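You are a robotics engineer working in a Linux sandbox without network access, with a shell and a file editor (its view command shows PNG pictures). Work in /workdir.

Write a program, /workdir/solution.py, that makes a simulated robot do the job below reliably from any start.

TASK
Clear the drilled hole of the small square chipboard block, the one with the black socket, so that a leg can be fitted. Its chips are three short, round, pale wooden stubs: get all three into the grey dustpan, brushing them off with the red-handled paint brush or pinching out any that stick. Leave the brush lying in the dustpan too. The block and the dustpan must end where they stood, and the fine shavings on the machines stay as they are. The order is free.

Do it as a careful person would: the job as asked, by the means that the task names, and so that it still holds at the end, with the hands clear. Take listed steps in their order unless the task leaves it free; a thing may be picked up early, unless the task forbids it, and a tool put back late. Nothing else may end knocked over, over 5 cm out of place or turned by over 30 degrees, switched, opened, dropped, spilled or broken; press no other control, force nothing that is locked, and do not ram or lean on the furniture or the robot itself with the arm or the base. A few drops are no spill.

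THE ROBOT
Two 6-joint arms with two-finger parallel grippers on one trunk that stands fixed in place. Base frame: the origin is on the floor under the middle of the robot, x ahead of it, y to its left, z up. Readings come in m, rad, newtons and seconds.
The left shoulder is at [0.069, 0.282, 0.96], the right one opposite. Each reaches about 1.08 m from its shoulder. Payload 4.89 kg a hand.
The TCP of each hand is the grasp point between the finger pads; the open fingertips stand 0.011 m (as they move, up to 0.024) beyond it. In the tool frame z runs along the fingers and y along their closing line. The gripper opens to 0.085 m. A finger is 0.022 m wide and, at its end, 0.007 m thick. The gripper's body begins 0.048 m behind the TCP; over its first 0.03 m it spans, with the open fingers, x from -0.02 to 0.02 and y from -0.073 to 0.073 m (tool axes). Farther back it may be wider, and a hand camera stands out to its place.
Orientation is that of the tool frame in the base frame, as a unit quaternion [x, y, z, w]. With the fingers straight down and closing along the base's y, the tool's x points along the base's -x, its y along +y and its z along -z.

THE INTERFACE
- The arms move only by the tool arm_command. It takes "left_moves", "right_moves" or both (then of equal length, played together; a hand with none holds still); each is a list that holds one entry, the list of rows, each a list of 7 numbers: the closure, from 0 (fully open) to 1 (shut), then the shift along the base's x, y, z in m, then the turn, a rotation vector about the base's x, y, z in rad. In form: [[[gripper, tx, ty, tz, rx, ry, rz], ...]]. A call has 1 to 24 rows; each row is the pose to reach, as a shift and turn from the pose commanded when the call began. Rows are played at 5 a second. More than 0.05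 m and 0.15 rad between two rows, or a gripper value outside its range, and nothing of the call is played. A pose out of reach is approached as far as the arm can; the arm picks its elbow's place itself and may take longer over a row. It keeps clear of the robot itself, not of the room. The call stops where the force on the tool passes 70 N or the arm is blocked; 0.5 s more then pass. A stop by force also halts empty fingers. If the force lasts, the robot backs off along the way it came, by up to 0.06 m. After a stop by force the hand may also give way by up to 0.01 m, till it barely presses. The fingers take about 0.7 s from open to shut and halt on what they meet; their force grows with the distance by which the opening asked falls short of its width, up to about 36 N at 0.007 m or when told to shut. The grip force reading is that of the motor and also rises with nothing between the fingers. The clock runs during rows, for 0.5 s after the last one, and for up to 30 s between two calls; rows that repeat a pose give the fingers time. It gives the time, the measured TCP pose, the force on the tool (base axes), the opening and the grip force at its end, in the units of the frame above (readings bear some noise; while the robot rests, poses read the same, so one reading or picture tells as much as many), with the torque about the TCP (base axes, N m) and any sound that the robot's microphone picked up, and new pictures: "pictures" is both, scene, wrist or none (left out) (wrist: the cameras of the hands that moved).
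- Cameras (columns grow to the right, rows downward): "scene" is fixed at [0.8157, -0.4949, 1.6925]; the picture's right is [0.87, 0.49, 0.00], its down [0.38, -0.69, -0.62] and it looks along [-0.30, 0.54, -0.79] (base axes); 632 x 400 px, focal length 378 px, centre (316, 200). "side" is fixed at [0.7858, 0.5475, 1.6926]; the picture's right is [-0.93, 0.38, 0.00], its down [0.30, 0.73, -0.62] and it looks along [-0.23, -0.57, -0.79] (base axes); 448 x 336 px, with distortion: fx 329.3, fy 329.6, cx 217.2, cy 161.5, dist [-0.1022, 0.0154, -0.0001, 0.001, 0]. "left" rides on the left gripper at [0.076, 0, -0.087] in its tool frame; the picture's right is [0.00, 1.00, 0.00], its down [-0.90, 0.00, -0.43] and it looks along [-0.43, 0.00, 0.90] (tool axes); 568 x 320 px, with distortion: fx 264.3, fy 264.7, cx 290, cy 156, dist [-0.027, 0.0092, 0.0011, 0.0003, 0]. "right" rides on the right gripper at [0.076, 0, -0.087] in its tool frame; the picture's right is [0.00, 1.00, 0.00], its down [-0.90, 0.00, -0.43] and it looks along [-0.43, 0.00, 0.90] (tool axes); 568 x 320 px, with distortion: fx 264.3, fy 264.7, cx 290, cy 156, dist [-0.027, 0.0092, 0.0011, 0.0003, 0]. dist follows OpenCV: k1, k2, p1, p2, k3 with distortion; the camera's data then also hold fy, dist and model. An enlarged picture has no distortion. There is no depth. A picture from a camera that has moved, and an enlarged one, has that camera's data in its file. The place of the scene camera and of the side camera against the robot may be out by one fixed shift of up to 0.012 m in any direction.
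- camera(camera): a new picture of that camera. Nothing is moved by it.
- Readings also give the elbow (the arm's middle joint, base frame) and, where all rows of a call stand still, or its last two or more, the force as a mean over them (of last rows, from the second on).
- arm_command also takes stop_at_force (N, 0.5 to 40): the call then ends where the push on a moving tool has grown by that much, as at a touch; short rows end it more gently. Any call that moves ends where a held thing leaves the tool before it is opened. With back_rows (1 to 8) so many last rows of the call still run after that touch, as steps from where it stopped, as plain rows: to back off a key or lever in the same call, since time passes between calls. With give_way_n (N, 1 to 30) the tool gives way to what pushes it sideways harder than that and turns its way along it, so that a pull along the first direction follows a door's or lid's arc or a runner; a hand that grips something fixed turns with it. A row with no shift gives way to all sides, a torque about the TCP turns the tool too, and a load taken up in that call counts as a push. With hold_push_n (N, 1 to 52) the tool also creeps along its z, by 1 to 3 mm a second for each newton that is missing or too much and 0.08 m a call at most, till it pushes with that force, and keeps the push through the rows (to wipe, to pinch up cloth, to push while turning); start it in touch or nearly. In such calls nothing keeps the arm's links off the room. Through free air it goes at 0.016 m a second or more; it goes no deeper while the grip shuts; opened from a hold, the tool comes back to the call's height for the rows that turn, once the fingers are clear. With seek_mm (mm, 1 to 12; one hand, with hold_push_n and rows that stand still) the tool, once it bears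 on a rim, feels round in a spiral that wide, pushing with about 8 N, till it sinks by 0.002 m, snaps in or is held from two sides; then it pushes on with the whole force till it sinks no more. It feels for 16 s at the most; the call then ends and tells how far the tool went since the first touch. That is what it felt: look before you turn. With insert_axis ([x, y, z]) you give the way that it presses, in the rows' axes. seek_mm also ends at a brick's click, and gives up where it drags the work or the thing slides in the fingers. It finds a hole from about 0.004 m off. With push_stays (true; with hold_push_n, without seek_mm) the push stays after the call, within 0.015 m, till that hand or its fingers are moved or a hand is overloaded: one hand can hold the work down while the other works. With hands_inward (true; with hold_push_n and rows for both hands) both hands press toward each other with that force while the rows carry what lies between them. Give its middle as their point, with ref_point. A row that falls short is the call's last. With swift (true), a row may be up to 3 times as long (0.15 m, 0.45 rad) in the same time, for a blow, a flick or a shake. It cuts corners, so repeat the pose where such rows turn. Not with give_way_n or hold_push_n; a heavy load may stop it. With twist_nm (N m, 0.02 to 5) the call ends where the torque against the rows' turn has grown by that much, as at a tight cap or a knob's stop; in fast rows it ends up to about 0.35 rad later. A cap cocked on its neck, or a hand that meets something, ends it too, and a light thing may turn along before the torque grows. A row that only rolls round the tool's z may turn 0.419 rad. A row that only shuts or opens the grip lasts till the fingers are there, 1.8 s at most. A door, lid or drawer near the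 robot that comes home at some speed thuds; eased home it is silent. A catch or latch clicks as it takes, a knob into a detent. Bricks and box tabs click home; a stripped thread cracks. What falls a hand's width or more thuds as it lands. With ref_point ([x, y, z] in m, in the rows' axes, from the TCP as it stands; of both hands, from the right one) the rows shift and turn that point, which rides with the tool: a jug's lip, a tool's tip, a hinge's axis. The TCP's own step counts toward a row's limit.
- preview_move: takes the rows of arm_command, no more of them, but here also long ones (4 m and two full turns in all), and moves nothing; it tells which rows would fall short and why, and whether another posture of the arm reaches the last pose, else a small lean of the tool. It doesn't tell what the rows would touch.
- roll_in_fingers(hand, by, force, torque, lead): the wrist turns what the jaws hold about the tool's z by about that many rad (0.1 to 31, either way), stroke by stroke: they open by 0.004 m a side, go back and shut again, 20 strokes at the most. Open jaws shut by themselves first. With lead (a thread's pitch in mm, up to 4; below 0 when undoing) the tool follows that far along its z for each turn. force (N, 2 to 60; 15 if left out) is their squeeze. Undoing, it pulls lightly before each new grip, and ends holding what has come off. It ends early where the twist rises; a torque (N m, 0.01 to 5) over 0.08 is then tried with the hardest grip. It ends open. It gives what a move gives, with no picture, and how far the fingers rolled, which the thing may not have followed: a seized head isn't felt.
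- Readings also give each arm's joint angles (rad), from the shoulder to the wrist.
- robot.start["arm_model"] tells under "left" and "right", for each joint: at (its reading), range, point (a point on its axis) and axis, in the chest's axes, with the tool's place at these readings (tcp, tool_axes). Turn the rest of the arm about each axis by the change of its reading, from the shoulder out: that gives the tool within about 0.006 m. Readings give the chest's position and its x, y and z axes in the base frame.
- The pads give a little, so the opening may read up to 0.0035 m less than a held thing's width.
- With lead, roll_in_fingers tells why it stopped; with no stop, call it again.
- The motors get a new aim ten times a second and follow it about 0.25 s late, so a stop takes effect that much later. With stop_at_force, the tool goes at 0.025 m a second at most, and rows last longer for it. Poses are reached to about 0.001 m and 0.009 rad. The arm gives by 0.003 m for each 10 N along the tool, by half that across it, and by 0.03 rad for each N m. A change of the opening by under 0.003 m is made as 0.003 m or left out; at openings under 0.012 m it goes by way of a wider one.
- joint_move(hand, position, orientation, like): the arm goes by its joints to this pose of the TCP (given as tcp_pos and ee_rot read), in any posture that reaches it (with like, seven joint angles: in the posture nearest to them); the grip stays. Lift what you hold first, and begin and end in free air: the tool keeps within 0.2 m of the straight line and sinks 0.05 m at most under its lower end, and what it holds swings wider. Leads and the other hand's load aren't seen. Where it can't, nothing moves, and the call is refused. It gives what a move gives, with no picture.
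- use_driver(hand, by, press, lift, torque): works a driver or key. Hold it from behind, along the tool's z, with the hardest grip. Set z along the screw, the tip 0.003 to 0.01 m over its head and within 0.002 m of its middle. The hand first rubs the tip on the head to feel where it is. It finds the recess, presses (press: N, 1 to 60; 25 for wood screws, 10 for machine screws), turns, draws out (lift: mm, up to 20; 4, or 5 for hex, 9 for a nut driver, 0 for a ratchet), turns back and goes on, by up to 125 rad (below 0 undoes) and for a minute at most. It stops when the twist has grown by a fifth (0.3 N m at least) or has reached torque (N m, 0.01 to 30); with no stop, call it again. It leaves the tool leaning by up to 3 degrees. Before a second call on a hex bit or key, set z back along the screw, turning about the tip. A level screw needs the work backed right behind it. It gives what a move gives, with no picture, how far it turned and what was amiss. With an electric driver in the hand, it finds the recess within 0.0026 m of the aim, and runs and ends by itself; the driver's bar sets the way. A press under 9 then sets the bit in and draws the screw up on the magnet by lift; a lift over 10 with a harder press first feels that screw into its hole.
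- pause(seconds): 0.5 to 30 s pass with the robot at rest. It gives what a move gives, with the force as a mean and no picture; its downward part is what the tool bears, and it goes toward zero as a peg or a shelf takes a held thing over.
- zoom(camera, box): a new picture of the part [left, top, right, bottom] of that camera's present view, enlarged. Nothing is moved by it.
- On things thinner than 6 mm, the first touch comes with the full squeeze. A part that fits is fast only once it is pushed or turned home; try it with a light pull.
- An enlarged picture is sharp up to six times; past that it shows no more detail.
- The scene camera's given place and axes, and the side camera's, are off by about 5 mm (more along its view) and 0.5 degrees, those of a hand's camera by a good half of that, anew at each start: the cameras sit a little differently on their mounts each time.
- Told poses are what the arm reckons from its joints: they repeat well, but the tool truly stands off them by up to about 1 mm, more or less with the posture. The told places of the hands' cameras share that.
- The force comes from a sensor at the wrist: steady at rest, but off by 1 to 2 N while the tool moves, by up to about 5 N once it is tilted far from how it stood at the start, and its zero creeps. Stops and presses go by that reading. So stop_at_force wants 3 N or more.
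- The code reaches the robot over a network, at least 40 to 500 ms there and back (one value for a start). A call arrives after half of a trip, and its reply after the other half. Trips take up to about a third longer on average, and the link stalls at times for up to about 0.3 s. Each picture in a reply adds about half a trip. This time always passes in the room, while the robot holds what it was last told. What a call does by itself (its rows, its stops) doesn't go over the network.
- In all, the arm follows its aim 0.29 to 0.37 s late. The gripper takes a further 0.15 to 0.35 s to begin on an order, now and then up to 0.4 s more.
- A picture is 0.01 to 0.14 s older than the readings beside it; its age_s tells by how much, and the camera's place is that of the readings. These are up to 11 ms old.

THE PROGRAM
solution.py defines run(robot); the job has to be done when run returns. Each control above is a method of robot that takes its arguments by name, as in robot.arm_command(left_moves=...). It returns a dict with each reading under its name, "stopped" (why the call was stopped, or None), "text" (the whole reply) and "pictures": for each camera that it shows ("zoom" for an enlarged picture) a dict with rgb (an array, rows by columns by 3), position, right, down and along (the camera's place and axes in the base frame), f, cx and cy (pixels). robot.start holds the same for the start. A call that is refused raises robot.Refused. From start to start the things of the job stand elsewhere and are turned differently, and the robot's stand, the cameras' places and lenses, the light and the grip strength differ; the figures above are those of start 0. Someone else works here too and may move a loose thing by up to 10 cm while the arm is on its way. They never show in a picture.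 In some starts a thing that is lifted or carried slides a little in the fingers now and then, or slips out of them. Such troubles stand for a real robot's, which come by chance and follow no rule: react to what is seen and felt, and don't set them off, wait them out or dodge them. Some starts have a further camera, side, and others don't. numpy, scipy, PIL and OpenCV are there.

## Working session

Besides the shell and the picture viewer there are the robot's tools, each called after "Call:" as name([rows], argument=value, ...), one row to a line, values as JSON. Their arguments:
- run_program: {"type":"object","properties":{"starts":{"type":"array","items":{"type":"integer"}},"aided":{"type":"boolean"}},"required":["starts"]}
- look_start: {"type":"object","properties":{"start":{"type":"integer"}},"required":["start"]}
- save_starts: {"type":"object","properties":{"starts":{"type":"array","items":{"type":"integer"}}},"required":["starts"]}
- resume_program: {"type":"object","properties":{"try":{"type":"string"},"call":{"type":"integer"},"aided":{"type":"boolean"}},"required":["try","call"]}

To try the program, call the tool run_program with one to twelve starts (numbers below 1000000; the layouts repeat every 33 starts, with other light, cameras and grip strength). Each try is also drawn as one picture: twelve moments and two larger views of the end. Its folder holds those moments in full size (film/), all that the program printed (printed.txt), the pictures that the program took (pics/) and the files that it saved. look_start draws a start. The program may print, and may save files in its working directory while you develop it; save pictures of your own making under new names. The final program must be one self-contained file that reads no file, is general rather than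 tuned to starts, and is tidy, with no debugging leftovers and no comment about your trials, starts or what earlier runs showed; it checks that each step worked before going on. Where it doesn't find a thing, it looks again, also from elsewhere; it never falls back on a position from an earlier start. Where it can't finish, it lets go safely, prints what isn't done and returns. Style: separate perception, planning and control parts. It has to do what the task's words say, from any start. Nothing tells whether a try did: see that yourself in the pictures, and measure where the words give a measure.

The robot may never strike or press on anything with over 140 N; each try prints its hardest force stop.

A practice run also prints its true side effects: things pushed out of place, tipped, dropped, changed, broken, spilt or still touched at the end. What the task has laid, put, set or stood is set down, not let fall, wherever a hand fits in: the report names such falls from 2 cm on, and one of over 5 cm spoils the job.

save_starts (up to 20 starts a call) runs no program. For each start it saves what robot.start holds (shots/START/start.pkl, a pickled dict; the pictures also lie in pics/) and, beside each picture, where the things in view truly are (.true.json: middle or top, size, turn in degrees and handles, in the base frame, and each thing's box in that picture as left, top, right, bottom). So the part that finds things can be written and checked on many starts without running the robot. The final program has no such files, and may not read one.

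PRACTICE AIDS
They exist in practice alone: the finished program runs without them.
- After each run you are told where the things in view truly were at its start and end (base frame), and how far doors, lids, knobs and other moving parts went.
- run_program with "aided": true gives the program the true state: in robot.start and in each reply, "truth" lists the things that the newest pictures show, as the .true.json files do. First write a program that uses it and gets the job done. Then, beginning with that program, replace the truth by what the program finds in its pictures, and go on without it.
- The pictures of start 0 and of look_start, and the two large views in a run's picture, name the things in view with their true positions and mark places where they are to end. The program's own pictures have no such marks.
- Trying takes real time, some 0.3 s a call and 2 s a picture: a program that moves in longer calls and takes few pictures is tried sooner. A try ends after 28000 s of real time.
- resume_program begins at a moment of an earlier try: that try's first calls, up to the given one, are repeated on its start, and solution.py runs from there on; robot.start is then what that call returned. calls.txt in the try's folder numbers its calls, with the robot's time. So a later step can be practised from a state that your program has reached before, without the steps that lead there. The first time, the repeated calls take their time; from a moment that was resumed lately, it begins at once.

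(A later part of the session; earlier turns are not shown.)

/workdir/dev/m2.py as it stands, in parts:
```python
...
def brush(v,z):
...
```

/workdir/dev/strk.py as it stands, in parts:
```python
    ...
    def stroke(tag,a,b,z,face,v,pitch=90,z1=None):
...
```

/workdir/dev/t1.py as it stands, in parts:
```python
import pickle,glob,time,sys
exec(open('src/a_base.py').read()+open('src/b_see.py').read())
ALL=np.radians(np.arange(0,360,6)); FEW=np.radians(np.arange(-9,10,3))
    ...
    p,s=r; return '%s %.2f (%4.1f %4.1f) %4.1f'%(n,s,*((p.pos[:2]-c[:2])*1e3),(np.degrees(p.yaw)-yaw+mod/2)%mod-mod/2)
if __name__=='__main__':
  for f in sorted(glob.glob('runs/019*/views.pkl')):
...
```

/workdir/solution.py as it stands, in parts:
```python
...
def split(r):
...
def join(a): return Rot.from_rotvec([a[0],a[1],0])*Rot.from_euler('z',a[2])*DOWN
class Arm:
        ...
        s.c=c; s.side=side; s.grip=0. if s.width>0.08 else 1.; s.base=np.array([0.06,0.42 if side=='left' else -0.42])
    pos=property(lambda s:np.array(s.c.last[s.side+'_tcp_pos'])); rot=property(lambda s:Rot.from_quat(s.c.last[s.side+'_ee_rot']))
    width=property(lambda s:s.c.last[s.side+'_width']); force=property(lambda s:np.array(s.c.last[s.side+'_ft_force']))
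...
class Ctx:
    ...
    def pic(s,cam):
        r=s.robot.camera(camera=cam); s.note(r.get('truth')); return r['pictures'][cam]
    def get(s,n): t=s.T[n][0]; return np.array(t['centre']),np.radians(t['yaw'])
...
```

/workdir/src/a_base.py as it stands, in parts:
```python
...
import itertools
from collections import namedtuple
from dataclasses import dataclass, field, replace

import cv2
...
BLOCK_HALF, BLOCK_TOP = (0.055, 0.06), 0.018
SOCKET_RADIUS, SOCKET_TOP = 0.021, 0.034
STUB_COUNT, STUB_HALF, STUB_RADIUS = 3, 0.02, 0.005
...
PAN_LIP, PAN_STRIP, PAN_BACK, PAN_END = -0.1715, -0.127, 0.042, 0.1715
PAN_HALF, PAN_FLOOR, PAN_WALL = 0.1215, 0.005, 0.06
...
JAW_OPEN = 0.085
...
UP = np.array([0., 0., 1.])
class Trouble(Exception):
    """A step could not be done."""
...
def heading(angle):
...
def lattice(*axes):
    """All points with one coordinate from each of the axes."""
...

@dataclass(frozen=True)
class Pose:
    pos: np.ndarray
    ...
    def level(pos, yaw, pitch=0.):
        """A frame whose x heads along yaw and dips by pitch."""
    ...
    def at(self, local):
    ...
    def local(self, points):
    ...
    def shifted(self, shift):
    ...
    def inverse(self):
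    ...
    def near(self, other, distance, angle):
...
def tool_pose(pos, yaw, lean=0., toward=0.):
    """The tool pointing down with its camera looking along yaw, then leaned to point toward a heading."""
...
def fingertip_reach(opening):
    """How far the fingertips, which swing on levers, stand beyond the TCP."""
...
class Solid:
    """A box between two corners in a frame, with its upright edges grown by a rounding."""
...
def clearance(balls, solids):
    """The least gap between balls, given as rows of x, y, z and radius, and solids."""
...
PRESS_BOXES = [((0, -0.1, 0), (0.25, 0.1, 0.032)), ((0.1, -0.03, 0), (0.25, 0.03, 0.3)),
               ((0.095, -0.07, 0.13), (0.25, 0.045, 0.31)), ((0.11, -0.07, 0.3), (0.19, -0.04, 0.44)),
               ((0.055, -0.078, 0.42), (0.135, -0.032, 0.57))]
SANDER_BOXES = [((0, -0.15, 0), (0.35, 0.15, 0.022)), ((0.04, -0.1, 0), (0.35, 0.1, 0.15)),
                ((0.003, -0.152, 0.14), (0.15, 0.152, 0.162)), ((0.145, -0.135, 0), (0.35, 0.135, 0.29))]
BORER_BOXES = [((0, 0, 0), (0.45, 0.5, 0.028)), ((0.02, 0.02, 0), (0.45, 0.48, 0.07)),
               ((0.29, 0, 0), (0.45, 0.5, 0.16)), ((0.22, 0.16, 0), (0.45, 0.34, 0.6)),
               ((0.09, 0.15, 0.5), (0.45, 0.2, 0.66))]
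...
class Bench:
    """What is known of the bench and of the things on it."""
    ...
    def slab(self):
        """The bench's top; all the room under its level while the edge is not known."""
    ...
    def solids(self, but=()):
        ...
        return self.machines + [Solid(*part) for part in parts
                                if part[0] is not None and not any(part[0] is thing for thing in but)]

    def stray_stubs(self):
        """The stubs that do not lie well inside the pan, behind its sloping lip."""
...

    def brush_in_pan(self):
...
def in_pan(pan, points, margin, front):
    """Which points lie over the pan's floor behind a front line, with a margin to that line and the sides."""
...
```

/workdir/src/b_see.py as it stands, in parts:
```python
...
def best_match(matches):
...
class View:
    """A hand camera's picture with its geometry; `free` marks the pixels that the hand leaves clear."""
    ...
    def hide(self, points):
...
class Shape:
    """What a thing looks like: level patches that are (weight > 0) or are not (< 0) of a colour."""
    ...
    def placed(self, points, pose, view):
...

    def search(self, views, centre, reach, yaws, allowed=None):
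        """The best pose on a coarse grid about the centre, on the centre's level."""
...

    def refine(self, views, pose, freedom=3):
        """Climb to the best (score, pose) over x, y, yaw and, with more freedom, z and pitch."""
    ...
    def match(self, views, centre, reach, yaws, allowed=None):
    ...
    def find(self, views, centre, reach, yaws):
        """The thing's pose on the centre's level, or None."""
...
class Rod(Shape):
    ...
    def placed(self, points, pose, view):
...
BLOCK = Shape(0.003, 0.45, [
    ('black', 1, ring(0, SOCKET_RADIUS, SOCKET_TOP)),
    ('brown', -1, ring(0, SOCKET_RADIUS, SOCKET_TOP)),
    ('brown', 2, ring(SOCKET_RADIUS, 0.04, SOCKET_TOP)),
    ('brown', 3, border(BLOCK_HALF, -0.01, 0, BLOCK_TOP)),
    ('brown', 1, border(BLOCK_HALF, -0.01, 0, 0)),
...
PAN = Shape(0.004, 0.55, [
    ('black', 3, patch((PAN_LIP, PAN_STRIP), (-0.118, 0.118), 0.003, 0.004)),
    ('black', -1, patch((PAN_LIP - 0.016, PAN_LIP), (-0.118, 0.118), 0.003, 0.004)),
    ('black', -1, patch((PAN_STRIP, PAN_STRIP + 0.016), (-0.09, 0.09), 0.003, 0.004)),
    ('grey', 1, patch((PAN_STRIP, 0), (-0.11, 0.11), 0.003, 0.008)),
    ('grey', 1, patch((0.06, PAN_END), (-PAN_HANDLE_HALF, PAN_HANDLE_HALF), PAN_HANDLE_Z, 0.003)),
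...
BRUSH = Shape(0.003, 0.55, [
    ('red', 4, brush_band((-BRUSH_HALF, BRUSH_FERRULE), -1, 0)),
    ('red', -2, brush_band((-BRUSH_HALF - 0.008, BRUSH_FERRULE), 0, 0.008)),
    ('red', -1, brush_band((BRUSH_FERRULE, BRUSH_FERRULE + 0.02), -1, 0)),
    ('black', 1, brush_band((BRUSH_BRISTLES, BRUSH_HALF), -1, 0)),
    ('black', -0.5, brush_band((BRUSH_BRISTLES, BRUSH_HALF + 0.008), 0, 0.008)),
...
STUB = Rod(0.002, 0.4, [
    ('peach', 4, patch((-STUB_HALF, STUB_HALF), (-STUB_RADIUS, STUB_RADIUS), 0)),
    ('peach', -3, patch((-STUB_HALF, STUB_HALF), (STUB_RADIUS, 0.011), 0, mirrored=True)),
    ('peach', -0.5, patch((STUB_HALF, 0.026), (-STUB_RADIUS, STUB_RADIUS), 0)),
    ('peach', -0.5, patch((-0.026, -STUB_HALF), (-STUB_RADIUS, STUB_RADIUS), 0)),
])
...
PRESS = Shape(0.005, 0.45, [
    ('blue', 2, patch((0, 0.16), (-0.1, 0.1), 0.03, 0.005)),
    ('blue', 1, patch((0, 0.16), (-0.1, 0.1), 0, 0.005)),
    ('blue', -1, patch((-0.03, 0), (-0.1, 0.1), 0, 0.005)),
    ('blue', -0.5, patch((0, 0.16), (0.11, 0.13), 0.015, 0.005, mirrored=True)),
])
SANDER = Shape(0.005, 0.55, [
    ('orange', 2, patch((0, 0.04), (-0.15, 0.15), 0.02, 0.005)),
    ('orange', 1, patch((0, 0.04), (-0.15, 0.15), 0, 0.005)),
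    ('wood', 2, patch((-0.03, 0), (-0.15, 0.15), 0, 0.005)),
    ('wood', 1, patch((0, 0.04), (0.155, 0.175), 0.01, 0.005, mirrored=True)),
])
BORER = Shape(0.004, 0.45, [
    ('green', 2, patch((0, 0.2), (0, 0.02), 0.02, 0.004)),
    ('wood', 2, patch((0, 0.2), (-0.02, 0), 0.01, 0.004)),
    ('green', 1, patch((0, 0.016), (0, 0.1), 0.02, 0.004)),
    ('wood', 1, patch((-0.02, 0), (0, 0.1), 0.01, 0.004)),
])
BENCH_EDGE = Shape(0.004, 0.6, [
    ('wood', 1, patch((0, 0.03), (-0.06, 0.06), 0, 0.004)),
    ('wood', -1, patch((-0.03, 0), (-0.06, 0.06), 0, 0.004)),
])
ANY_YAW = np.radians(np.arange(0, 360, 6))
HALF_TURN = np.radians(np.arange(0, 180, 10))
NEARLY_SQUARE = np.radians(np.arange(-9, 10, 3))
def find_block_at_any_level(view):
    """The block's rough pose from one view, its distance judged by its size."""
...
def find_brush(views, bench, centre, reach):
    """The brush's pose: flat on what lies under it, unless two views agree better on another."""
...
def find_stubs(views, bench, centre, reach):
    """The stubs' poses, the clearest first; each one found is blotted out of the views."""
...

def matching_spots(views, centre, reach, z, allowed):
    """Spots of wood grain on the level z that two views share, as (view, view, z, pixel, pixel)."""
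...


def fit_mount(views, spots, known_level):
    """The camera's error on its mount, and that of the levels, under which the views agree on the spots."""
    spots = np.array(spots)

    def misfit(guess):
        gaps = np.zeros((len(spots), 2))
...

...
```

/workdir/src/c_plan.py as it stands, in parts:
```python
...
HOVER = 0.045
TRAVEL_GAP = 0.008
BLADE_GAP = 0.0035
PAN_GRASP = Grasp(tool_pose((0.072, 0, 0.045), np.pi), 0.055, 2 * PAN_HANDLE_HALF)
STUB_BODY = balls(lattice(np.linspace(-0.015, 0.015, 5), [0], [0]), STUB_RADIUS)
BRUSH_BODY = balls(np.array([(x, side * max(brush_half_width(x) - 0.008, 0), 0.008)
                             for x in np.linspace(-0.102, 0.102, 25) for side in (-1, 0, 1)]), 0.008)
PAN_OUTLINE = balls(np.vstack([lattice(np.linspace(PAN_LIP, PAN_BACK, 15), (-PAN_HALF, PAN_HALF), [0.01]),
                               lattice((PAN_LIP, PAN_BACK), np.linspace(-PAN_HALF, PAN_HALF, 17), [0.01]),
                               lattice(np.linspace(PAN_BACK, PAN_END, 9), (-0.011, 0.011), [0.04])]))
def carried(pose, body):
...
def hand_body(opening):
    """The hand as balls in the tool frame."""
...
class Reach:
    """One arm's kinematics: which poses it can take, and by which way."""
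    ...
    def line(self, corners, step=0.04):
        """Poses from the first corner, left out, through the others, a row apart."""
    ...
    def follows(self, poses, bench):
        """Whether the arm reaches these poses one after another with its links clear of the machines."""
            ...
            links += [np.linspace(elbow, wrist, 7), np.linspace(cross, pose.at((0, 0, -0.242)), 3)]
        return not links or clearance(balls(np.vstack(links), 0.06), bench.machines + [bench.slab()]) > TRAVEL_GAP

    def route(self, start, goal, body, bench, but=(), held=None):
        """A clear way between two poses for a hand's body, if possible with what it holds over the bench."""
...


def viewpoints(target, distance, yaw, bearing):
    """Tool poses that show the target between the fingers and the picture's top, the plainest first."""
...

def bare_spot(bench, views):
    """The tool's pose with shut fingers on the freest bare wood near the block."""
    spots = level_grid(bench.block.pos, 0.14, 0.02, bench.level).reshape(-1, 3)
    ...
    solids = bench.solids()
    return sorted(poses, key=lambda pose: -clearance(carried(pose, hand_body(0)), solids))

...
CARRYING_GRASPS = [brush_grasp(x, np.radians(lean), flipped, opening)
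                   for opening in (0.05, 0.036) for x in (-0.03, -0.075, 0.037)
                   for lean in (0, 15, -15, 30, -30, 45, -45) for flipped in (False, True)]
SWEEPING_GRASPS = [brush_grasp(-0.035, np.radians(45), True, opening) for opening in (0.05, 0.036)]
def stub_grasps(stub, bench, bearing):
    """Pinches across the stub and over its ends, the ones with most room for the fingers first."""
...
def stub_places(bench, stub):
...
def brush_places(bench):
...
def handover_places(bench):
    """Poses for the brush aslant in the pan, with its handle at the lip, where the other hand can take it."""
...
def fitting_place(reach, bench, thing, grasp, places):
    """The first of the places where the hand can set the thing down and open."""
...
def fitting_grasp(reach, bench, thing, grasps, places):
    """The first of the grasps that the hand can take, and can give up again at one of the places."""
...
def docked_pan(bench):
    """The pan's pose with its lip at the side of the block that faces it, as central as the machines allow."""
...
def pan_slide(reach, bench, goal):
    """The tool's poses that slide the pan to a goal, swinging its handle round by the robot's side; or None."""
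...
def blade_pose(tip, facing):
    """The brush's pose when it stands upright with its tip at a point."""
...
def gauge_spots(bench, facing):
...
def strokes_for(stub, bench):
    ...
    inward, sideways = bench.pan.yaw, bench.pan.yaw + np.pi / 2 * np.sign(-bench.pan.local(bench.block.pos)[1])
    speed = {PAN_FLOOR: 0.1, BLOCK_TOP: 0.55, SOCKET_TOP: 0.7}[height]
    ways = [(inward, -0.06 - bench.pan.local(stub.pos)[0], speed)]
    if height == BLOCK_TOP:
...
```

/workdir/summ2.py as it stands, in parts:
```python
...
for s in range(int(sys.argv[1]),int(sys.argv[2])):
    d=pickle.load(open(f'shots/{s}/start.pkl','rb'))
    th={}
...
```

```bash
cd /workdir && python3 - <<'E'
p='src/c_plan.py'; s=open(p).read()
a=s.index("    def route(self"); b=s.index("def viewpoints")
s=s[:a]+'''    def route(self, start, goal, body, bench):
        """The plainest clear way between two poses for a hand of this bulk, or None."""
        solids = bench.solids() + [bench.slab()]
        start_gap, goal_gap = (clearance(carried(end, body), solids) for end in (start, goal))
        if goal_gap < 0.002 or not self.follows([goal], bench):
            return None
        needed = min(TRAVEL_GAP, start_gap - 0.002, goal_gap - 0.002)
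        top = max(start.pos[2], goal.pos[2])
        detours = [[end.shifted((top + lift - end.pos[2]) * UP - back * heading(self.bearing(end.pos)))
                    for end in (start, goal)] for back in (0, 0.12, 0.25) for lift in (0, 0.04, 0.1, 0.18)]
        for vias in [[], *detours]:
            swept = [carried(pose, body) for pose in [start, *self.line([start, *vias, goal], 0.015)]]
            poses = self.line([start, *vias, goal])
            if clearance(np.vstack(swept), solids) > needed and self.follows(poses, bench):
                return poses
        return None


'''+s[b:]
s=s.replace("TRAVEL_GAP = 0.008","TRAVEL_GAP = 0.02").replace("bench.machines + [bench.slab()]) > TRAVEL_GAP","bench.machines + [bench.slab()]) > 0.005")
s=s.replace("speed = {PAN_FLOOR: 0.1, BLOCK_TOP: 0.55, SOCKET_TOP: 0.7}[height]\n    ways = [(inward, -0.06 - bench.pan.local(stub.pos)[0], speed)]","ways = [(inward, -0.06 - bench.pan.local(stub.pos)[0], 0.1 if height == PAN_FLOOR else 0.72)]")
open(p,'w').write(s)

p='src/a_base.py'; s=open(p).read()
s=s.replace("@dataclass(frozen=True)\nclass Pose","@dataclass(frozen=True, eq=False)\nclass Pose")
s=s.replace("""                                if part[0] is not None and not any(part[0] is thing for thing in but)]""","""                                if part[0] is not None and part[0] not in but]""")
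open(p,'w').write(s)

p='src/b_see.py'; s=open(p).read()
s=s.replace('''    def search(self, views''','''    def shown(self, view, pose):
        """Whether as much of the thing as this view can show is at this pose."""
        visible = sum(np.abs(layer[:, 3]) @ view.read(colour, self.placed(layer[:, :3], pose, view))[1]
                      for (colour, _), layer in self.layers.items())
        return self.score([view], pose) >= self.least_score * visible

    def search(self, views''')
s=s.replace('''    spots = np.array(spots)

    def misfit''','''    if len(spots) < 12:
        return np.zeros(6), 0.
    spots = np.array(spots)

    def misfit''')
s=s.replace('''def matching_spots(''','''def find_machine(shape, boxes, views, centre):
    """The solids of a machine, as the clearest of the views shows it; none if no view does."""
    score, pose = best_match(shape.match([view], centre, 0.4, NEARLY_SQUARE) for view in views)
    return [Solid(pose, *box) for box in boxes] if score > shape.least_score else []


def matching_spots(''')
s+='''

def calibrate(views, bench, centre, known_level=True):
    """Fit the camera's mount to the grain of the bench and of the block's top in these views."""
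    def off_block(point):
        return np.abs(bench.block.local(point)[:2]).max()

    spots = matching_spots(views, centre, 0.22, bench.level, lambda point: off_block(point) > 0.085)
    spots += matching_spots(views, bench.block.pos, 0.05, bench.level + BLOCK_TOP, lambda point: off_block(point) < 0.05)
    return fit_mount(views, spots, known_level)
'''
open(p,'w').write(s)
E
cat > src/d_do.py <<'E'

# --------------------------------------------------------------------------------------------
# Control
# --------------------------------------------------------------------------------------------

Load = namedtuple('Load', 'grasp body origin')


class Arm:
    """One arm: its commands, its latest readings and what it holds."""

    def __init__(self, robot, side):
        self.robot, self.side = robot, side
        self.reach = Reach(robot.start, side)
        self.mount, self.closure, self.load = np.zeros(6), 0., None
        self.read(robot.start)
        self.parking = tool_pose((self.reach.shoulder[0] + 0.35, 1.5 * self.reach.shoulder[1], self.pose.pos[2]), 0)

    def read(self, reply):
        self.pose = Pose(np.array(reply[self.side + '_tcp_pos']), Rotation.from_quat(reply[self.side + '_ee_rot']))
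        self.opening = reply[self.side + '_width']

    def body(self):
        """The hand and its load as balls in the tool frame."""
        load = [carried(self.load.grasp.tool.inverse(), self.load.body)] if self.load else []
        return np.vstack([hand_body(self.opening), *load])

    def look(self):
        view = View(self.robot.camera(camera=self.side)['pictures'][self.side], self.pose, self.opening, self.mount)
        if self.load:
            thing = self.pose * self.load.grasp.tool.inverse()
            view.hide(np.vstack([thing.at(self.load.body[:, :3] + rim) for rim in lattice(*[(-0.01, 0.01)] * 3)]))
        return view

    def play(self, poses, **options):
        """Run through the poses, a row each; tells whether the hand was stopped on the way."""
        for first in range(0, len(poses), 24):
            rows = [[self.closure, *(pose.pos - self.pose.pos), *(pose.rot * self.pose.rot.inv()).as_rotvec()]
                    for pose in poses[first:first + 24]]
            try:
                reply = self.robot.arm_command(**{self.side + '_moves': [np.array(rows).tolist()]}, **options)
            except self.robot.Refused as refusal:
                raise Trouble(f'a move was refused: {refusal}') from refusal
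            self.read(reply)
            if self.load and self.opening < 0.4 * self.load.grasp.width:
                self.load = None
                raise Trouble(f'the {self.side} hand lost what it held')
            if reply['stopped']:
                return True
        return False

    def follow(self, poses, **options):
        if self.play(poses, **options) or (poses and not self.pose.near(poses[-1], 0.006, 0.04)):
            raise Trouble(f'the {self.side} hand did not get where it was sent')

    def move(self, *corners):
        self.follow(self.reach.line([self.pose, *corners]))

    def rise(self, height=HOVER):
        self.move(self.pose.shifted(height * UP))

    def feel(self, goal, force=4):
        """Creep toward the goal; tells whether a touch ended that."""
        return self.play(self.reach.line([self.pose, goal], 0.004), stop_at_force=force)

    def set_jaws(self, opening):
        self.load = None
        if self.closure != (closure := float(np.clip(1 - opening / JAW_OPEN, 0, 1))):
            self.closure = closure
            self.play([self.pose])


class Job:
    """The steps of the job; each looks at what it has brought about before the next begins."""

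    def __init__(self, robot):
        self.left, self.right = Arm(robot, 'left'), Arm(robot, 'right')
        self.bench = Bench()
        self.pan_home = self.block_home = self.doubted = None
        self.brush_hint = None
        self.strokes_left = 9

    # ---- moving about ----

    def arms_for(self, point):
        return sorted((self.left, self.right), key=lambda arm: np.linalg.norm(point - arm.reach.shoulder))

    def park(self, arm):
        if not arm.pose.near(arm.parking, 0.02, 0.2):
            route = arm.reach.route(arm.pose, arm.parking, arm.body(), self.bench)
            if route is None:
                raise Trouble(f'the {arm.side} hand has no clear way back')
            arm.follow(route)

    def travel(self, arm, goals):
        """Take the hand to the first of the goals that it has a clear way to; tells whether there was one."""
        for goal in goals:
            route = arm.reach.route(arm.pose, goal, arm.body(), self.bench)
            if route is not None:
                self.park(self.right if arm is self.left else self.left)
                arm.follow(route)
                return True
        return False

    def hover(self, arm, tool, height=HOVER):
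        if not self.travel(arm, [tool.shifted(height * UP)]):
            raise Trouble(f'the {arm.side} hand has no clear way there')

    # ---- looking ----

    def views(self, arm, target, distance, yaws=(0,)):
        """A view of the target along each of these headings that the arm can look along."""
        if not arm.load:
            arm.set_jaws(JAW_OPEN)
        bearing = arm.reach.bearing(target)
        return [arm.look() for yaw in yaws if self.travel(arm, viewpoints(target, distance, yaw, bearing))]

    def search(self, hint, distance, yaws):
        """Views of a place and then of places along the bench, the nearest first, as (place, views)."""
        along = self.bench.edge.at(lattice([0.15], np.arange(-0.9, 0.3, 0.2), [0]))
        hint = np.r_[hint[:2], self.bench.level]
        for target in [hint, *sorted(along, key=lambda place: np.linalg.norm(place - hint))]:
            if views := self.views(self.arms_for(target - 0.1 * heading(-np.pi / 2))[0], target, distance, yaws):
                yield target, views

    def locate_block_roughly(self):
        """Find the block from high up, where the hand is safe while the bench's level is not known."""
        arm, start = self.left, self.left.pose
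        for shift in ((0, 0, 0), (0.12, 0, 0), (0.08, -0.2, 0), (0.08, 0.15, 0), (-0.1, 0, 0)):
            arm.move(start.shifted(np.array(shift)))
            first = arm.look()
            if block := find_block_at_any_level(first):
                arm.move(tool_pose((block.pos[0] - 0.1, block.pos[1], start.pos[2]), -0.8))
                score, block = BLOCK.refine([first, arm.look()], block, 4)
                if score > BLOCK.least_score:
                    return block
        raise Trouble('the block was not found')

    def map_round_block(self, views):
        bench = self.bench
        centre = np.r_[bench.block.pos[:2], bench.level]
        bench.block = BLOCK.refine(views, replace(bench.block, pos=centre)).pose
        bench.edge = BENCH_EDGE.match(views, centre - (0.15, 0, 0), 0.12, NEARLY_SQUARE).pose
        bench.machines = find_machine(BORER, BORER_BOXES, views, centre)
        bench.stubs = find_stubs(views, bench, centre, 0.2)

    def survey_left(self):
        """Find the block and what is round it, feel the bench's level and calibrate the left camera."""
        arm, bench = self.left, self.bench
        self.right.move(self.right.parking)
        bench.block = self.locate_block_roughly()
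        bench.level = bench.block.pos[2]
        views = self.views(arm, bench.block.pos, 0.25, (-1.4, 0, 1.4))
        if len(views) < 2:
            raise Trouble('the block is out of reach')
        bench.block = BLOCK.refine(views, bench.block, 4).pose
        bench.level = bench.block.pos[2]
        bench.level += calibrate(views, bench, bench.block.pos, known_level=False)[1]
        self.map_round_block(views)
        arm.set_jaws(0)
        if not (self.travel(arm, (spot.shifted(0.025 * UP) for spot in bare_spots(bench, views)))
                and arm.feel(arm.pose.shifted(-0.045 * UP))):
            raise Trouble('the bench was not felt')
        bench.level = arm.pose.pos[2] - fingertip_reach(0)
        arm.rise()
        arm.mount = calibrate(views, bench, bench.block.pos)[0]
        self.map_round_block(views)
        self.block_home = bench.block

    def survey_right(self):
        """Find the machines, the pan and the brush before the right arm, and calibrate its camera."""
        arm, bench = self.right, self.bench
        centre = bench.edge.at((0.16, bench.edge.local(arm.reach.shoulder)[1], 0))
        views = self.views(arm, centre, 0.44, (1.2, -0.6, 0))
        if not views:
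            raise Trouble('the bench is out of the right arm\'s reach')
        arm.mount = calibrate(views, bench, centre)[0]
        bench.machines += find_machine(PRESS, PRESS_BOXES, views, centre)
        bench.machines += find_machine(SANDER, SANDER_BOXES, views, centre)
        bench.pan, self.brush_hint = PAN.find(views[-1:], centre, 0.5, ANY_YAW), centre
        bench.brush = find_brush(views[-1:], bench, centre, 0.35)
        if bench.pan is None:
            self.locate_pan()
        if bench.brush is None:
            self.locate_brush()

    def locate_pan(self):
        """Find the pan, and the brush as well if it lies there."""
        bench = self.bench
        for target, views in self.search((bench.pan or bench.block).pos, 0.38, [0]):
            if pan := PAN.find(views, target, 0.3, ANY_YAW):
                bench.pan = pan
                bench.brush = find_brush(views, bench, pan.pos, 0.15) or bench.brush
                return
        raise Trouble('the dustpan was not found')

    def locate_brush(self):
        bench = self.bench
        for target, views in self.search(bench.brush.pos if bench.brush else self.brush_hint, 0.34, (1.0, 0)):
            if brush := find_brush(views, bench, target, 0.25):
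                bench.brush = brush
                return
        raise Trouble('the brush was not found')

    def locate_stubs(self):
        """Look over the pan and the block, and then farther round them until all the stubs are seen."""
        bench, arm, views = self.bench, self.left, []
        floor, block = bench.pan.at((-0.06, 0, 0)), bench.block.pos
        middle, along = (floor + block) / 2, bench.edge.rot.apply([0, 1, 0])
        if arm.load:
            rounds = [[(block + 0.09 * along, 0.32, 0), (floor + 0.15 * along, 0.32, 0)]]
        else:
            rounds = [[(floor, 0.26, 0), (block - 0.04 * along, 0.24, 0)], [(floor, 0.26, -1.2), (block, 0.24, -1.2)],
                      [(bench.edge.at((x, y, 0)), 0.3, 0) for x in (0.08, 0.26) for y in (-0.3, 0)]]
        for looks in rounds:
            for target, distance, yaw in looks:
                views += self.views(arm, target, distance, [yaw])
            if views:
                bench.block = BLOCK.find(views, bench.block.pos, 0.12, HALF_TURN) or bench.block
                bench.stubs = find_stubs(views, bench, middle, 0.35)
            if len(bench.stubs) == STUB_COUNT:
                return

    # ---- handling ----

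    def take(self, arm, shape, thing, grasp, body):
        """Make sure from close by that the thing is still there, come down round it and grip it."""
        tool = thing * grasp.tool
        arm.set_jaws(grasp.opening)
        self.hover(arm, tool)
        if not (self.doubted and thing.near(self.doubted, 0.006, 0.1)) and not shape.shown(arm.look(), thing):
            self.doubted = thing
            raise Trouble('the thing is not where it was seen')
        if arm.feel(tool) and not arm.pose.near(tool, 0.003, 0.1):
            raise Trouble('something is in the way of the fingers')
        arm.set_jaws(0)
        if not 0.6 * grasp.width < arm.opening < grasp.width + 0.006:
            arm.set_jaws(grasp.opening)
            raise Trouble('the jaws did not shut on the thing as meant')
        arm.load = Load(grasp, body, thing)

    def release(self, arm):
        arm.set_jaws(min(arm.opening + 0.014, JAW_OPEN))
        arm.rise()

    def put(self, arm, place):
        """Set what the hand holds down at a place, by feel."""
        tool = place * arm.load.grasp.tool
        self.hover(arm, tool)
        arm.feel(tool.shifted(-0.005 * UP))
        self.release(arm)

    def free_hands(self):
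        """After a trouble, set down whatever is still held and lift the hands clear."""
        for arm in (self.left, self.right):
            with suppress(Trouble):
                if arm.load and arm.load.grasp is not PAN_GRASP:
                    self.put(arm, arm.load.origin)
            with suppress(Trouble):
                if arm.load:
                    arm.feel(arm.pose.shifted((self.bench.level - arm.pose.pos[2]) * UP))
                    self.release(arm)
                elif self.bench.level and arm.pose.pos[2] < self.bench.level + 0.1:
                    arm.rise()

    def take_brush(self, arm, grasp):
        self.take(arm, BRUSH, self.bench.brush, grasp, BRUSH_BODY)
        self.brush_hint, self.bench.brush = self.bench.brush.pos, None
        arm.rise()

    def move_brush(self, places):
        """Lay the brush at the first of the places that suits, with whichever hand can."""
        bench = self.bench
        for arm in self.arms_for(bench.brush.pos):
            if grasp := fitting_grasp(arm.reach, bench, bench.brush, CARRYING_GRASPS, places):
                place = fitting_place(arm.reach, bench, bench.brush, grasp, places)
                self.take_brush(arm, grasp)
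                self.put(arm, place)
                bench.brush = place
                return
        raise Trouble('no hand can take the brush')

    def slide_pan(self, goal):
        """Slide the pan over the bench by its handle, with what lies in it."""
        arm, bench = self.left, self.bench
        poses = pan_slide(arm.reach, bench, goal)
        if poses is None:
            raise Trouble('there is no room to slide the dustpan')
        self.take(arm, PAN, bench.pan, PAN_GRASP, PAN_OUTLINE)
        self.pan_home = self.pan_home or bench.pan
        try:
            arm.follow(poses)
        finally:
            bench.move_pan(arm.pose * PAN_GRASP.tool.inverse())
        self.release(arm)

    def next_stroke(self):
        """A stroke that the left arm can make for a stray stub, the highest stub first; or None."""
        bench, hold = self.bench, SWEEPING_GRASPS[0].tool
        strays = sorted(bench.stray_stubs(), key=lambda stub: -stub.pos[2]) if self.strokes_left else []
        strokes = sorted((stroke for stub in strays for stroke in strokes_for(stub, bench)),
                         key=lambda stroke: -stroke.speed)
        return next((stroke for stroke in strokes if gauge_spots(bench, stroke.facing) and self.left.reach.follows(
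            self.left.reach.line([blade_pose(tip, stroke.facing) * hold for tip in (stroke.start, stroke.end)]),
            bench)), None)

    def make_stroke(self, stroke):
        """Feel for the block with the brush's tip to learn how it sits in the fingers, then sweep."""
        arm, over = self.left, self.bench.level + SOCKET_TOP + 0.025

        def tool(tip, z=None):
            return blade_pose(np.r_[tip[:2], tip[2] if z is None else z], stroke.facing) * arm.load.grasp.tool

        spot = min(gauge_spots(self.bench, stroke.facing), key=lambda spot: np.linalg.norm(spot - stroke.start))
        self.hover(arm, tool(spot, over), 0)
        touched = arm.feel(tool(spot - 0.015 * UP), 3)
        slip = (arm.pose.pos[2] - tool(spot).pos[2]) * UP
        if not touched or slip[2] > 0.015:
            raise Trouble('the brush has shifted in the fingers')
        arm.move(tool(spot, over), tool(stroke.start, over))
        if not arm.feel(tool(stroke.start + slip), 3):
            arm.play(arm.reach.line([arm.pose, tool(stroke.end + slip)], stroke.speed / 5), swift=stroke.speed > 0.25)
        arm.rise()

    def sweep(self):
        """Take the brush, make strokes for as long as one can help, and lay it in the pan."""
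        arm, bench = self.left, self.bench
        grasp = fitting_grasp(arm.reach, bench, bench.brush, SWEEPING_GRASPS, [bench.brush])
        if grasp is None:
            return self.move_brush(handover_places(bench))
        self.take_brush(arm, grasp)
        while stroke := self.next_stroke():
            self.make_stroke(stroke)
            self.strokes_left -= 1
            self.locate_stubs()
        place = fitting_place(arm.reach, bench, None, grasp, brush_places(bench)) or arm.load.origin
        self.put(arm, place)
        bench.brush = place

    def pinch(self):
        """Pinch up a stray stub and lay it on a free part of the pan's floor."""
        bench = self.bench
        for stub in sorted(bench.stray_stubs(), key=lambda stub: -stub.pos[2]):
            for arm in self.arms_for(stub.pos + (0, 0.1, 0)):
                views = self.views(arm, stub.pos, 0.19, (-0.9, 0.3))
                seen = find_stubs(views, bench, stub.pos, 0.06) if views else []
                close = min(seen, key=lambda other: np.linalg.norm(other.pos - stub.pos), default=stub)
                bench.stubs = [close if other is stub else other for other in bench.stubs]
                stub, places = close, stub_places(bench, close)
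                grasps = stub_grasps(stub, bench, arm.reach.bearing(stub.pos))
                if grasp := fitting_grasp(arm.reach, bench, stub, grasps, places):
                    place = fitting_place(arm.reach, bench, stub, grasp, places)
                    self.take(arm, STUB, stub, grasp, STUB_BODY)
                    bench.stubs.remove(stub)
                    arm.rise()
                    return self.put(arm, place)
        raise Trouble('no stray stub can be pinched')

    # ---- the course of the job ----

    def until(self, done, step, looks, tries):
        """Do a step and look at the outcome, over again until it is done; tells whether it is."""
        for _ in range(tries):
            if done():
                return True
            try:
                step()
            except Trouble as trouble:
                print(f'Looking again: {trouble}.')
                self.free_hands()
            for look in looks:
                look()
        return done()

    def bring_pan(self, goal):
        return self.until(lambda: self.bench.pan.near(goal, 0.008, 0.05), lambda: self.slide_pan(goal),
                          [self.locate_pan], 4)

    def brush_stubs_off(self):
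        bench = self.bench
        if self.until(lambda: any(bench.brush.near(place, 0.025, 0.2) for place in handover_places(bench)),
                      lambda: self.move_brush(handover_places(bench)), [self.locate_brush], 8):
            self.locate_pan()
            if (dock := docked_pan(bench)) and self.bring_pan(dock):
                self.until(lambda: not self.next_stroke(), self.sweep, [self.locate_brush, self.locate_stubs], 8)

    def gather(self):
        """Get the brush, and every stub that the brush has left, into the pan."""
        bench = self.bench
        self.until(bench.brush_in_pan, lambda: self.move_brush(brush_places(bench)),
                   [self.locate_brush, self.locate_stubs], 6)
        self.until(lambda: not bench.stray_stubs(), self.pinch, [self.locate_stubs], 10)

    def return_pan(self):
        if self.pan_home:
            self.bring_pan(self.pan_home)
            self.locate_stubs()

    def left_undone(self):
        bench = self.bench
        if bench.pan is None:
            return ['nothing was cleared']
        gathered = len(bench.stubs) - len(bench.stray_stubs())
        checks = [(gathered == STUB_COUNT, f'only {gathered} of {STUB_COUNT} stubs are seen in the dustpan'),
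                  (bench.brush_in_pan(), 'the brush does not lie in the dustpan'),
                  (bench.pan.near(self.pan_home or bench.pan, 0.02, 0.2), 'the dustpan is not back in its place'),
                  (np.linalg.norm(bench.block.pos - self.block_home.pos) < 0.02, 'the block has been moved')]
        return [text for holds, text in checks if not holds]


def run(robot):
    job = Job(robot)
    try:
        job.survey_left()
        job.survey_right()
    except Trouble as trouble:
        print(f'Cannot begin: {trouble}.')
    else:
        for stage in (job.brush_stubs_off, job.gather, job.return_pan, job.gather):
            try:
                stage()
            except Trouble as trouble:
                print(f'A stage was cut short: {trouble}.')
                job.free_hands()
    for arm in (job.left, job.right):
        with suppress(Trouble):
            job.park(arm)
    undone = job.left_undone()
    print('Not done: ' + '; '.join(undone) + '.' if undone else 'The stubs and the brush lie in the dustpan.')
E
python3 - <<'E'
p='/workdir/src/a_base.py'; s=open(p).read()
s=s.replace("from collections import namedtuple\n","from collections import namedtuple\nfrom contextlib import suppress\n")
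s=s.replace('''    def stray_stubs(self):''','''    def move_pan(self, pose):
        """Note that the pan has been slid to a pose, and with it what lies in it."""
        pan = Pose.level(np.r_[pose.pos[:2], self.level], pose.yaw)
        self.brush, *self.stubs = (pan * self.pan.inverse() * thing
                                   if thing and in_pan(self.pan, thing.pos[None], 0, PAN_LIP)[0] else thing
                                   for thing in [self.brush, *self.stubs])
        self.pan = pan

    def stray_stubs(self):''')
open(p,'w').write(s)
p='/workdir/src/c_plan.py'; s=open(p).read()
s=s.replace('def bare_spot(bench, views):\n    """The tool\'s pose with shut fingers on the freest bare wood near the block."""','def bare_spots(bench, views):\n    """Tool poses with the shut fingers on bare wood near the block, the freest first."""')
s=s.replace("    return sorted(poses, key=lambda pose: -clearance(carried(pose, hand_body(0)), solids))","    return sorted(poses, key=lambda pose: np.linalg.norm(pose.pos - bench.block.pos)\n                  - 5 * min(clearance(carried(pose, hand_body(0)), solids), 0.03))")
s=s.replace('near the block, the freest first','near the block and clear of it')
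open(p,'w').write(s)
E
cat > dev/dbg.py <<'E'


# ---------------- development logging ----------------
import time as _time
_T = {}
def _fmt(p):
    return 'None' if p is None else '(%.0f %.0f %.0f y%.0f p%.0f)' % (*(p.pos * 1e3), np.degrees(p.yaw), np.degrees(p.pitch))
def _tr(n):
    return ' '.join('(%.0f %.0f %.0f y%.0f t%s)' % (*(np.array(t['centre']) * 1e3), t['yaw'], t.get('tilt')) for t in _T.get(n, []))
class _R:
    def __init__(s, r):
        s.r = r; s.start = r.start; s.Refused = r.Refused; s.n = 0; s.t = 0
    def note(s, rep):
        s.n += 1; new = {}
        for t in rep.get('truth') or []:
            if 'centre' in t: new.setdefault(t['name'].split()[-1], []).append(t)
        _T.update(new); s.t = rep.get('time', s.t); return rep
    def camera(s, **k): return s.note(s.r.camera(**k))
    def arm_command(s, **k):
        rep = s.note(s.r.arm_command(**k))
        if rep['stopped'] and 'changed by as much' not in rep['stopped']: print('   STOP', s.n, rep['stopped'][:110])
        return rep
def _log(name, after):
    f = getattr(Job, name)
    def g(self, *a, **k):
        t0 = _time.process_time()
        try: r = f(self, *a, **k)
        except Trouble as e:
            print('#%d %s FAILED' % (self.left.robot.n, name)); raise
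        print('#%d t%.0f c%.0f %s %s' % (self.left.robot.n, self.left.robot.t, _time.process_time() - t0, name, after(self, *a)))
        return r
    setattr(Job, name, g)
_log('survey_left', lambda j: 'level %.4f block %s T%s stubs %s edge %s mach %d' % (j.bench.level, _fmt(j.bench.block), _tr('block'), ' '.join(map(_fmt, j.bench.stubs)), _fmt(j.bench.edge), len(j.bench.machines)))
_log('survey_right', lambda j: 'brush %s T%s pan %s mach %s' % (_fmt(j.bench.brush), _tr('brush'), _fmt(j.bench.pan), ' '.join({_fmt(m.frame): 0 for m in j.bench.machines})))
_log('locate_pan', lambda j: '%s T%s' % (_fmt(j.bench.pan), _tr('dustpan')))
_log('locate_brush', lambda j: '%s T%s' % (_fmt(j.bench.brush), _tr('brush')))
_log('locate_stubs', lambda j: '%s\n        T%s' % (' '.join(map(_fmt, j.bench.stubs)), _tr('dowel')))
_log('take', lambda j, arm, sh, th, g, b: '%s at %s open %.3f w %.4f got %.4f' % (arm.side, np.round(g.tool.pos * 1e3), g.opening, g.width, arm.opening))
_log('put', lambda j, arm, p: _fmt(p))
_log('make_stroke', lambda j, s: 'face %.0f %s -> %s v%.2f' % (np.degrees(s.facing), np.round((s.start - j.bench.block.pos) * 1e3), np.round((s.end - j.bench.block.pos) * 1e3), s.speed))
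_shown = Shape.shown
def _sh(self, view, pose):
    vis = sum(np.abs(l[:, 3]) @ view.read(c, self.placed(l[:, :3], pose, view))[1] for (c, _), l in self.layers.items())
    print('   shown %.2f of %.2f' % (self.score([view], pose) / max(vis, 1e-6), vis)); return _shown(self, view, pose)
Shape.shown = _sh
_run = run
def run(robot): _run(_R(robot))
E
cat > dev/build.sh <<'E'
#!/bin/bash
cd /workdir
{ cat src/a_base.py; echo; cat src/b_see.py; echo; cat src/c_plan.py; echo; cat src/d_do.py; for f in "$@"; do cat dev/$f.py; done; } > solution.py
python3 -c "import solution" && rm -rf __pycache__
E
chmod +x dev/build.sh; dev/build.sh dbg
cat > dev/p1.py <<'E'
import pickle,json,glob,sys,time
exec(''.join(open('src/'+f).read() for f in('a_base.py','b_see.py','c_plan.py')))
def layout(s):
    th={}
    for k in (s,s+33):
      for f in glob.glob(f'shots/{k}/pics/*.true.json'):
        for t in json.load(open(f))['things']:
            if 'centre' in t: th[t['name'].split()[-1]]=t
    if 'block' in th: B=np.array(th['block']['centre'])
    else: B=np.array(th['dustpan']['centre'])+[0.05,0.272,0]
    B[2]=0.9; y0=min([0,-0.05,-0.1,-0.15,0.05],key=lambda y:abs(y-(B[1]-0.375)))
    if 'ram' in th: y0=th['ram']['centre'][1]
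    y0={2:-0.1,6:0.0,9:-0.05,15:0,27:-0.1}.get(s,y0)
    b=Bench(0.9,Pose.level(B+[-0.15,0,0],0),Pose.level(B,0),Pose.level(B+[-0.05,-0.272,0],np.pi/2),Pose.level([*th['brush']['centre'][:2],0.9],np.radians(th['brush']['yaw'])))
    b.stubs=[Pose.level(B+d,np.pi/2) for d in([0,0,0.039],[0,-0.04,0.023],[-0.04,0,0.023])]
    for c,boxes in(((B[0]+0.08,y0),PRESS_BOXES),((B[0]+0.005,y0-0.42),SANDER_BOXES),((B[0]-0.105,y0+0.492),BORER_BOXES)):
        b.machines+=[Solid(Pose.level([*c,0.9],0),*x) for x in boxes]
    st=pickle.load(open(f'shots/{s}/start.pkl','rb'))
    return b,Reach(st,'left'),Reach(st,'right'),y0
if __name__=='__main__':
  for s in range(33):
    b,L,R,y0=layout(s); t0=time.time()
    g=fitting_grasp(R,b,b.brush,CARRYING_GRASPS,handover_places(b)); t1=time.time()
    txt='none'
    if g:
        pl=fitting_place(R,b,b.brush,g,handover_places(b)); b0=b.brush; b.brush=None
        body=np.vstack([hand_body(g.width),carried(g.tool.inverse(),BRUSH_BODY)])
        r=R.route((b0*g.tool).shifted(HOVER*UP),(pl*g.tool).shifted(HOVER*UP),body,b)
        b.brush=b0; r0=R.route(tool_pose([b.block.pos[0]-0.06,-0.27,1.22],0),(b0*g.tool).shifted(HOVER*UP),hand_body(g.opening),b)
        txt='g%d %s route %s in %s'%([x is g for x in CARRYING_GRASPS].index(True),np.round(g.tool.pos*1e3),r and (len(r),round(max(p.pos[2] for p in r),3)),r0 and len(r0)); b.brush=pl
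    d=docked_pan(b); sl=d and pan_slide(L,b,d); t2=time.time()
    home=b.pan; b.move_pan(d); g2=fitting_grasp(L,b,b.brush,SWEEPING_GRASPS,[b.brush])
    ss=[next(strokes_for(x,b),None) for x in b.stubs]; back=pan_slide(L,b,home)
    print(s,y0,txt,'dock',np.round((d.pos-b.block.pos)[:2]*1e3),sl and len(sl),back and len(back),bool(g2),[x and (np.round((x.start-b.block.pos)[:2]*1e3).tolist(),x.speed) for x in ss],'%.1f %.1f %.1f'%(t1-t0,t2-t1,time.time()-t2))
E
python3 - <<'E'
import pickle,glob
for f in sorted(glob.glob('/workdir/runs/019*/views.pkl')):
    T=pickle.load(open(f,'rb'))['truth']; print(f[22:30],T['ram'][0]['centre'],T['block'][0]['centre'])
E
python3 dev/p1.py
```

```text
t15/view [1.03, 0.0, 1.102] [0.82, 0.381, 0.909]
t2/views [1.03, -0.1, 1.102] [0.82, 0.247, 0.909]
t25/view [0.98, 0.0, 1.102] [0.77, 0.392, 0.909]
t27/view [0.93, -0.1, 1.102] [0.72, 0.238, 0.909]
t31/view [0.98, 0.0, 1.102] [0.77, 0.396, 0.909]
t37/view [0.98, -0.1, 1.102] [0.77, 0.226, 0.909]
t6/views [0.93, 0.0, 1.102] [0.72, 0.389, 0.909]
t9/views [1.03, -0.05, 1.102] [0.82, 0.366, 0.909]
0 -0.05 g0 [-30.   0.  26.] route (20, np.float64(0.976)) in 7 dock [ -60. -237.] 65 65 True [([0.0, 75.0], 0.72), ([22.0, -50.0], 0.05), ([-50.0, 75.0], 0.72)] 0.0 0.4 0.5
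1 0.0 g4 [-25.   0.  28.] route (7, np.float64(0.978)) in 26 dock [ -60. -237.] 66 66 True [([0.0, 75.0], 0.72), ([22.0, -50.0], 0.05), ([-50.0, 75.0], 0.72)] 0.0 0.4 0.5
2 -0.1 g32 [41.  0. 25.] route (8, np.float64(0.975)) in 25 dock [ -60. -237.] 65 65 True [([0.0, 75.0], 0.72), ([22.0, -50.0], 0.05), ([-50.0, 75.0], 0.72)] 0.2 0.4 0.5
3 0 g2 [-35.  -0.  28.] route (26, np.float64(1.018)) in 7 dock [ -55. -237.] 65 65 True [([0.0, 75.0], 0.72), ([22.0, -50.0], 0.05), ([-50.0, 75.0], 0.72)] 0.0 0.4 0.5
4 -0.15 g1 [-30.  -0.  26.] route (6, np.float64(0.976)) in 8 dock [ -60. -237.] 65 65 True [([0.0, 75.0], 0.72), ([22.0, -50.0], 0.05), ([-50.0, 75.0], 0.72)] 0.0 0.4 0.5
5 -0.05 none dock [ -60. -237.] 65 65 False [([0.0, 75.0], 0.72), ([22.0, -50.0], 0.05), ([-50.0, 75.0], 0.72)] 0.2 0.4 0.6
6 0.0 none dock [ -60. -237.] 65 65 False [([0.0, 75.0], 0.72), ([22.0, -50.0], 0.05), ([-50.0, 75.0], 0.72)] 0.1 0.4 0.5
7 -0.05 g0 [-30.   0.  26.] route (20, np.float64(1.016)) in 14 dock [ -60. -237.] 65 65 True [([0.0, 75.0], 0.72), ([22.0, -50.0], 0.05), ([-50.0, 75.0], 0.72)] 0.0 0.4 0.5
8 -0.1 g0 [-30.   0.  26.] route (5, np.float64(0.976)) in 23 dock [ -60. -237.] 65 65 True [([0.0, 75.0], 0.72), ([22.0, -50.0], 0.05), ([-50.0, 75.0], 0.72)] 0.0 0.4 0.5
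9 -0.05 g1 [-30.  -0.  26.] route (7, np.float64(0.976)) in 11 dock [   0. -237.] 66 66 True [([0.0, 75.0], 0.72), ([-22.0, -50.0], 0.05), ([-50.0, 55.0], 0.72)] 0.0 0.4 0.5
10 -0.1 g0 [-30.   0.  26.] route (20, np.float64(0.976)) in 7 dock [   0. -237.] 68 68 True [([0.0, 75.0], 0.72), ([-22.0, -50.0], 0.05), ([-50.0, 75.0], 0.72)] 0.0 0.4 0.5
11 0 g0 [-30.   0.  26.] route (44, np.float64(1.016)) in 22 dock [ -60. -237.] 65 65 True [([0.0, 75.0], 0.72), ([22.0, -50.0], 0.05), ([-50.0, 75.0], 0.72)] 0.0 0.5 0.5
12 -0.1 g2 [-35.  -0.  28.] route (51, np.float64(1.078)) in 23 dock [ -60. -237.] 65 65 True [([0.0, 75.0], 0.72), ([22.0, -50.0], 0.05), ([-50.0, 75.0], 0.72)] 0.0 0.5 0.4
13 -0.05 none dock [ -60. -237.] 65 65 False [([0.0, 75.0], 0.72), ([22.0, -50.0], 0.05), ([-50.0, 75.0], 0.72)] 0.2 0.3 0.5
14 -0.1 g0 [-30.   0.  26.] route (18, np.float64(1.016)) in 7 dock [   0. -237.] 68 68 True [([0.0, 75.0], 0.72), ([-22.0, -50.0], 0.05), ([-50.0, 75.0], 0.72)] 0.0 0.3 0.5
15 0 g0 [-30.   0.  26.] route (17, np.float64(0.976)) in 14 dock [ -60. -237.] 65 65 True [([0.0, 75.0], 0.72), ([22.0, -50.0], 0.05), ([-50.0, 75.0], 0.72)] 0.0 0.4 0.5
16 -0.1 g0 [-30.   0.  26.] route (21, np.float64(0.976)) in 7 dock [ -60. -237.] 65 65 True [([0.0, 75.0], 0.72), ([22.0, -50.0], 0.05), ([-50.0, 75.0], 0.72)] 0.0 0.3 0.5
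17 -0.05 none dock [   0. -237.] 68 68 False [([0.0, 75.0], 0.72), ([-22.0, -50.0], 0.05), ([-50.0, 75.0], 0.72)] 0.2 0.4 0.5
18 -0.15 g0 [-30.   0.  26.] route (21, np.float64(1.016)) in 7 dock [ -60. -237.] 65 65 True [([0.0, 75.0], 0.72), ([22.0, -50.0], 0.05), ([-50.0, 75.0], 0.72)] 0.0 0.4 0.5
19 0 g0 [-30.   0.  26.] route (6, np.float64(0.976)) in 33 dock [ -60. -237.] 65 65 True [([0.0, 75.0], 0.72), ([22.0, -50.0], 0.05), ([-50.0, 75.0], 0.72)] 0.0 0.4 0.5
20 -0.05 g0 [-30.   0.  26.] route (28, np.float64(1.076)) in 8 dock [ -60. -237.] 65 65 True [([0.0, 75.0], 0.72), ([22.0, -50.0], 0.05), ([-50.0, 75.0], 0.72)] 0.0 0.4 0.5
21 -0.05 g0 [-30.   0.  26.] route (26, np.float64(1.016)) in 8 dock [ -60. -237.] 65 65 True [([0.0, 75.0], 0.72), ([22.0, -50.0], 0.05), ([-50.0, 75.0], 0.72)] 0.0 0.4 0.5
22 0 g6 [-39.  -0.  28.] route None in 13 dock [ -60. -237.] 65 65 True [([0.0, 75.0], 0.72), ([22.0, -50.0], 0.05), ([-50.0, 75.0], 0.72)] 0.0 0.5 0.5
23 -0.05 g0 [-30.   0.  26.] route (52, np.float64(1.076)) in 24 dock [ -60. -237.] 65 65 True [([0.0, 75.0], 0.72), ([22.0, -50.0], 0.05), ([-50.0, 75.0], 0.72)] 0.0 0.5 0.5
24 -0.1 g0 [-30.   0.  26.] route (23, np.float64(0.976)) in 7 dock [   0. -237.] 66 66 True [([0.0, 75.0], 0.72), ([-22.0, -50.0], 0.05), ([-50.0, 55.0], 0.72)] 0.0 0.4 0.5
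25 0 g0 [-30.   0.  26.] route (24, np.float64(1.016)) in 14 dock [ -60. -237.] 65 65 True [([0.0, 75.0], 0.72), ([22.0, -50.0], 0.05), ([-50.0, 75.0], 0.72)] 0.0 0.5 0.5
26 -0.05 g0 [-30.   0.  26.] route (5, np.float64(0.976)) in 24 dock [ -60. -237.] 65 65 True [([0.0, 75.0], 0.72), ([22.0, -50.0], 0.05), ([-50.0, 75.0], 0.72)] 0.0 0.4 0.5
27 -0.1 none dock [ -60. -237.] 65 65 False [([0.0, 75.0], 0.72), ([22.0, -50.0], 0.05), ([-50.0, 75.0], 0.72)] 0.1 0.3 0.5
28 -0.05 g0 [-30.   0.  26.] route (21, np.float64(0.976)) in 7 dock [   0. -237.] 68 68 True [([0.0, 75.0], 0.72), ([-22.0, -50.0], 0.05), ([-50.0, 75.0], 0.72)] 0.0 0.4 0.5
29 -0.05 g4 [-25.   0.  28.] route (7, np.float64(0.978)) in 26 dock [ -60. -237.] 65 65 True [([0.0, 75.0], 0.72), ([22.0, -50.0], 0.05), ([-50.0, 75.0], 0.72)] 0.0 0.4 0.5
30 -0.05 g0 [-30.   0.  26.] route (22, np.float64(1.016)) in 12 dock [ -60. -237.] 65 65 True [([0.0, 75.0], 0.72), ([22.0, -50.0], 0.05), ([-50.0, 75.0], 0.72)] 0.0 0.4 0.5
31 0 none dock [ -50. -237.] 65 65 False [([0.0, 75.0], 0.72), ([22.0, -50.0], 0.05), ([-50.0, 75.0], 0.72)] 0.4 0.4 0.5
32 0 g0 [-30.   0.  26.] route (24, np.float64(1.016)) in 8 dock [ -60. -237.] 65 65 True [([0.0, 75.0], 0.72), ([22.0, -50.0], 0.05), ([-50.0, 75.0], 0.72)] 0.0 0.4 0.5
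```

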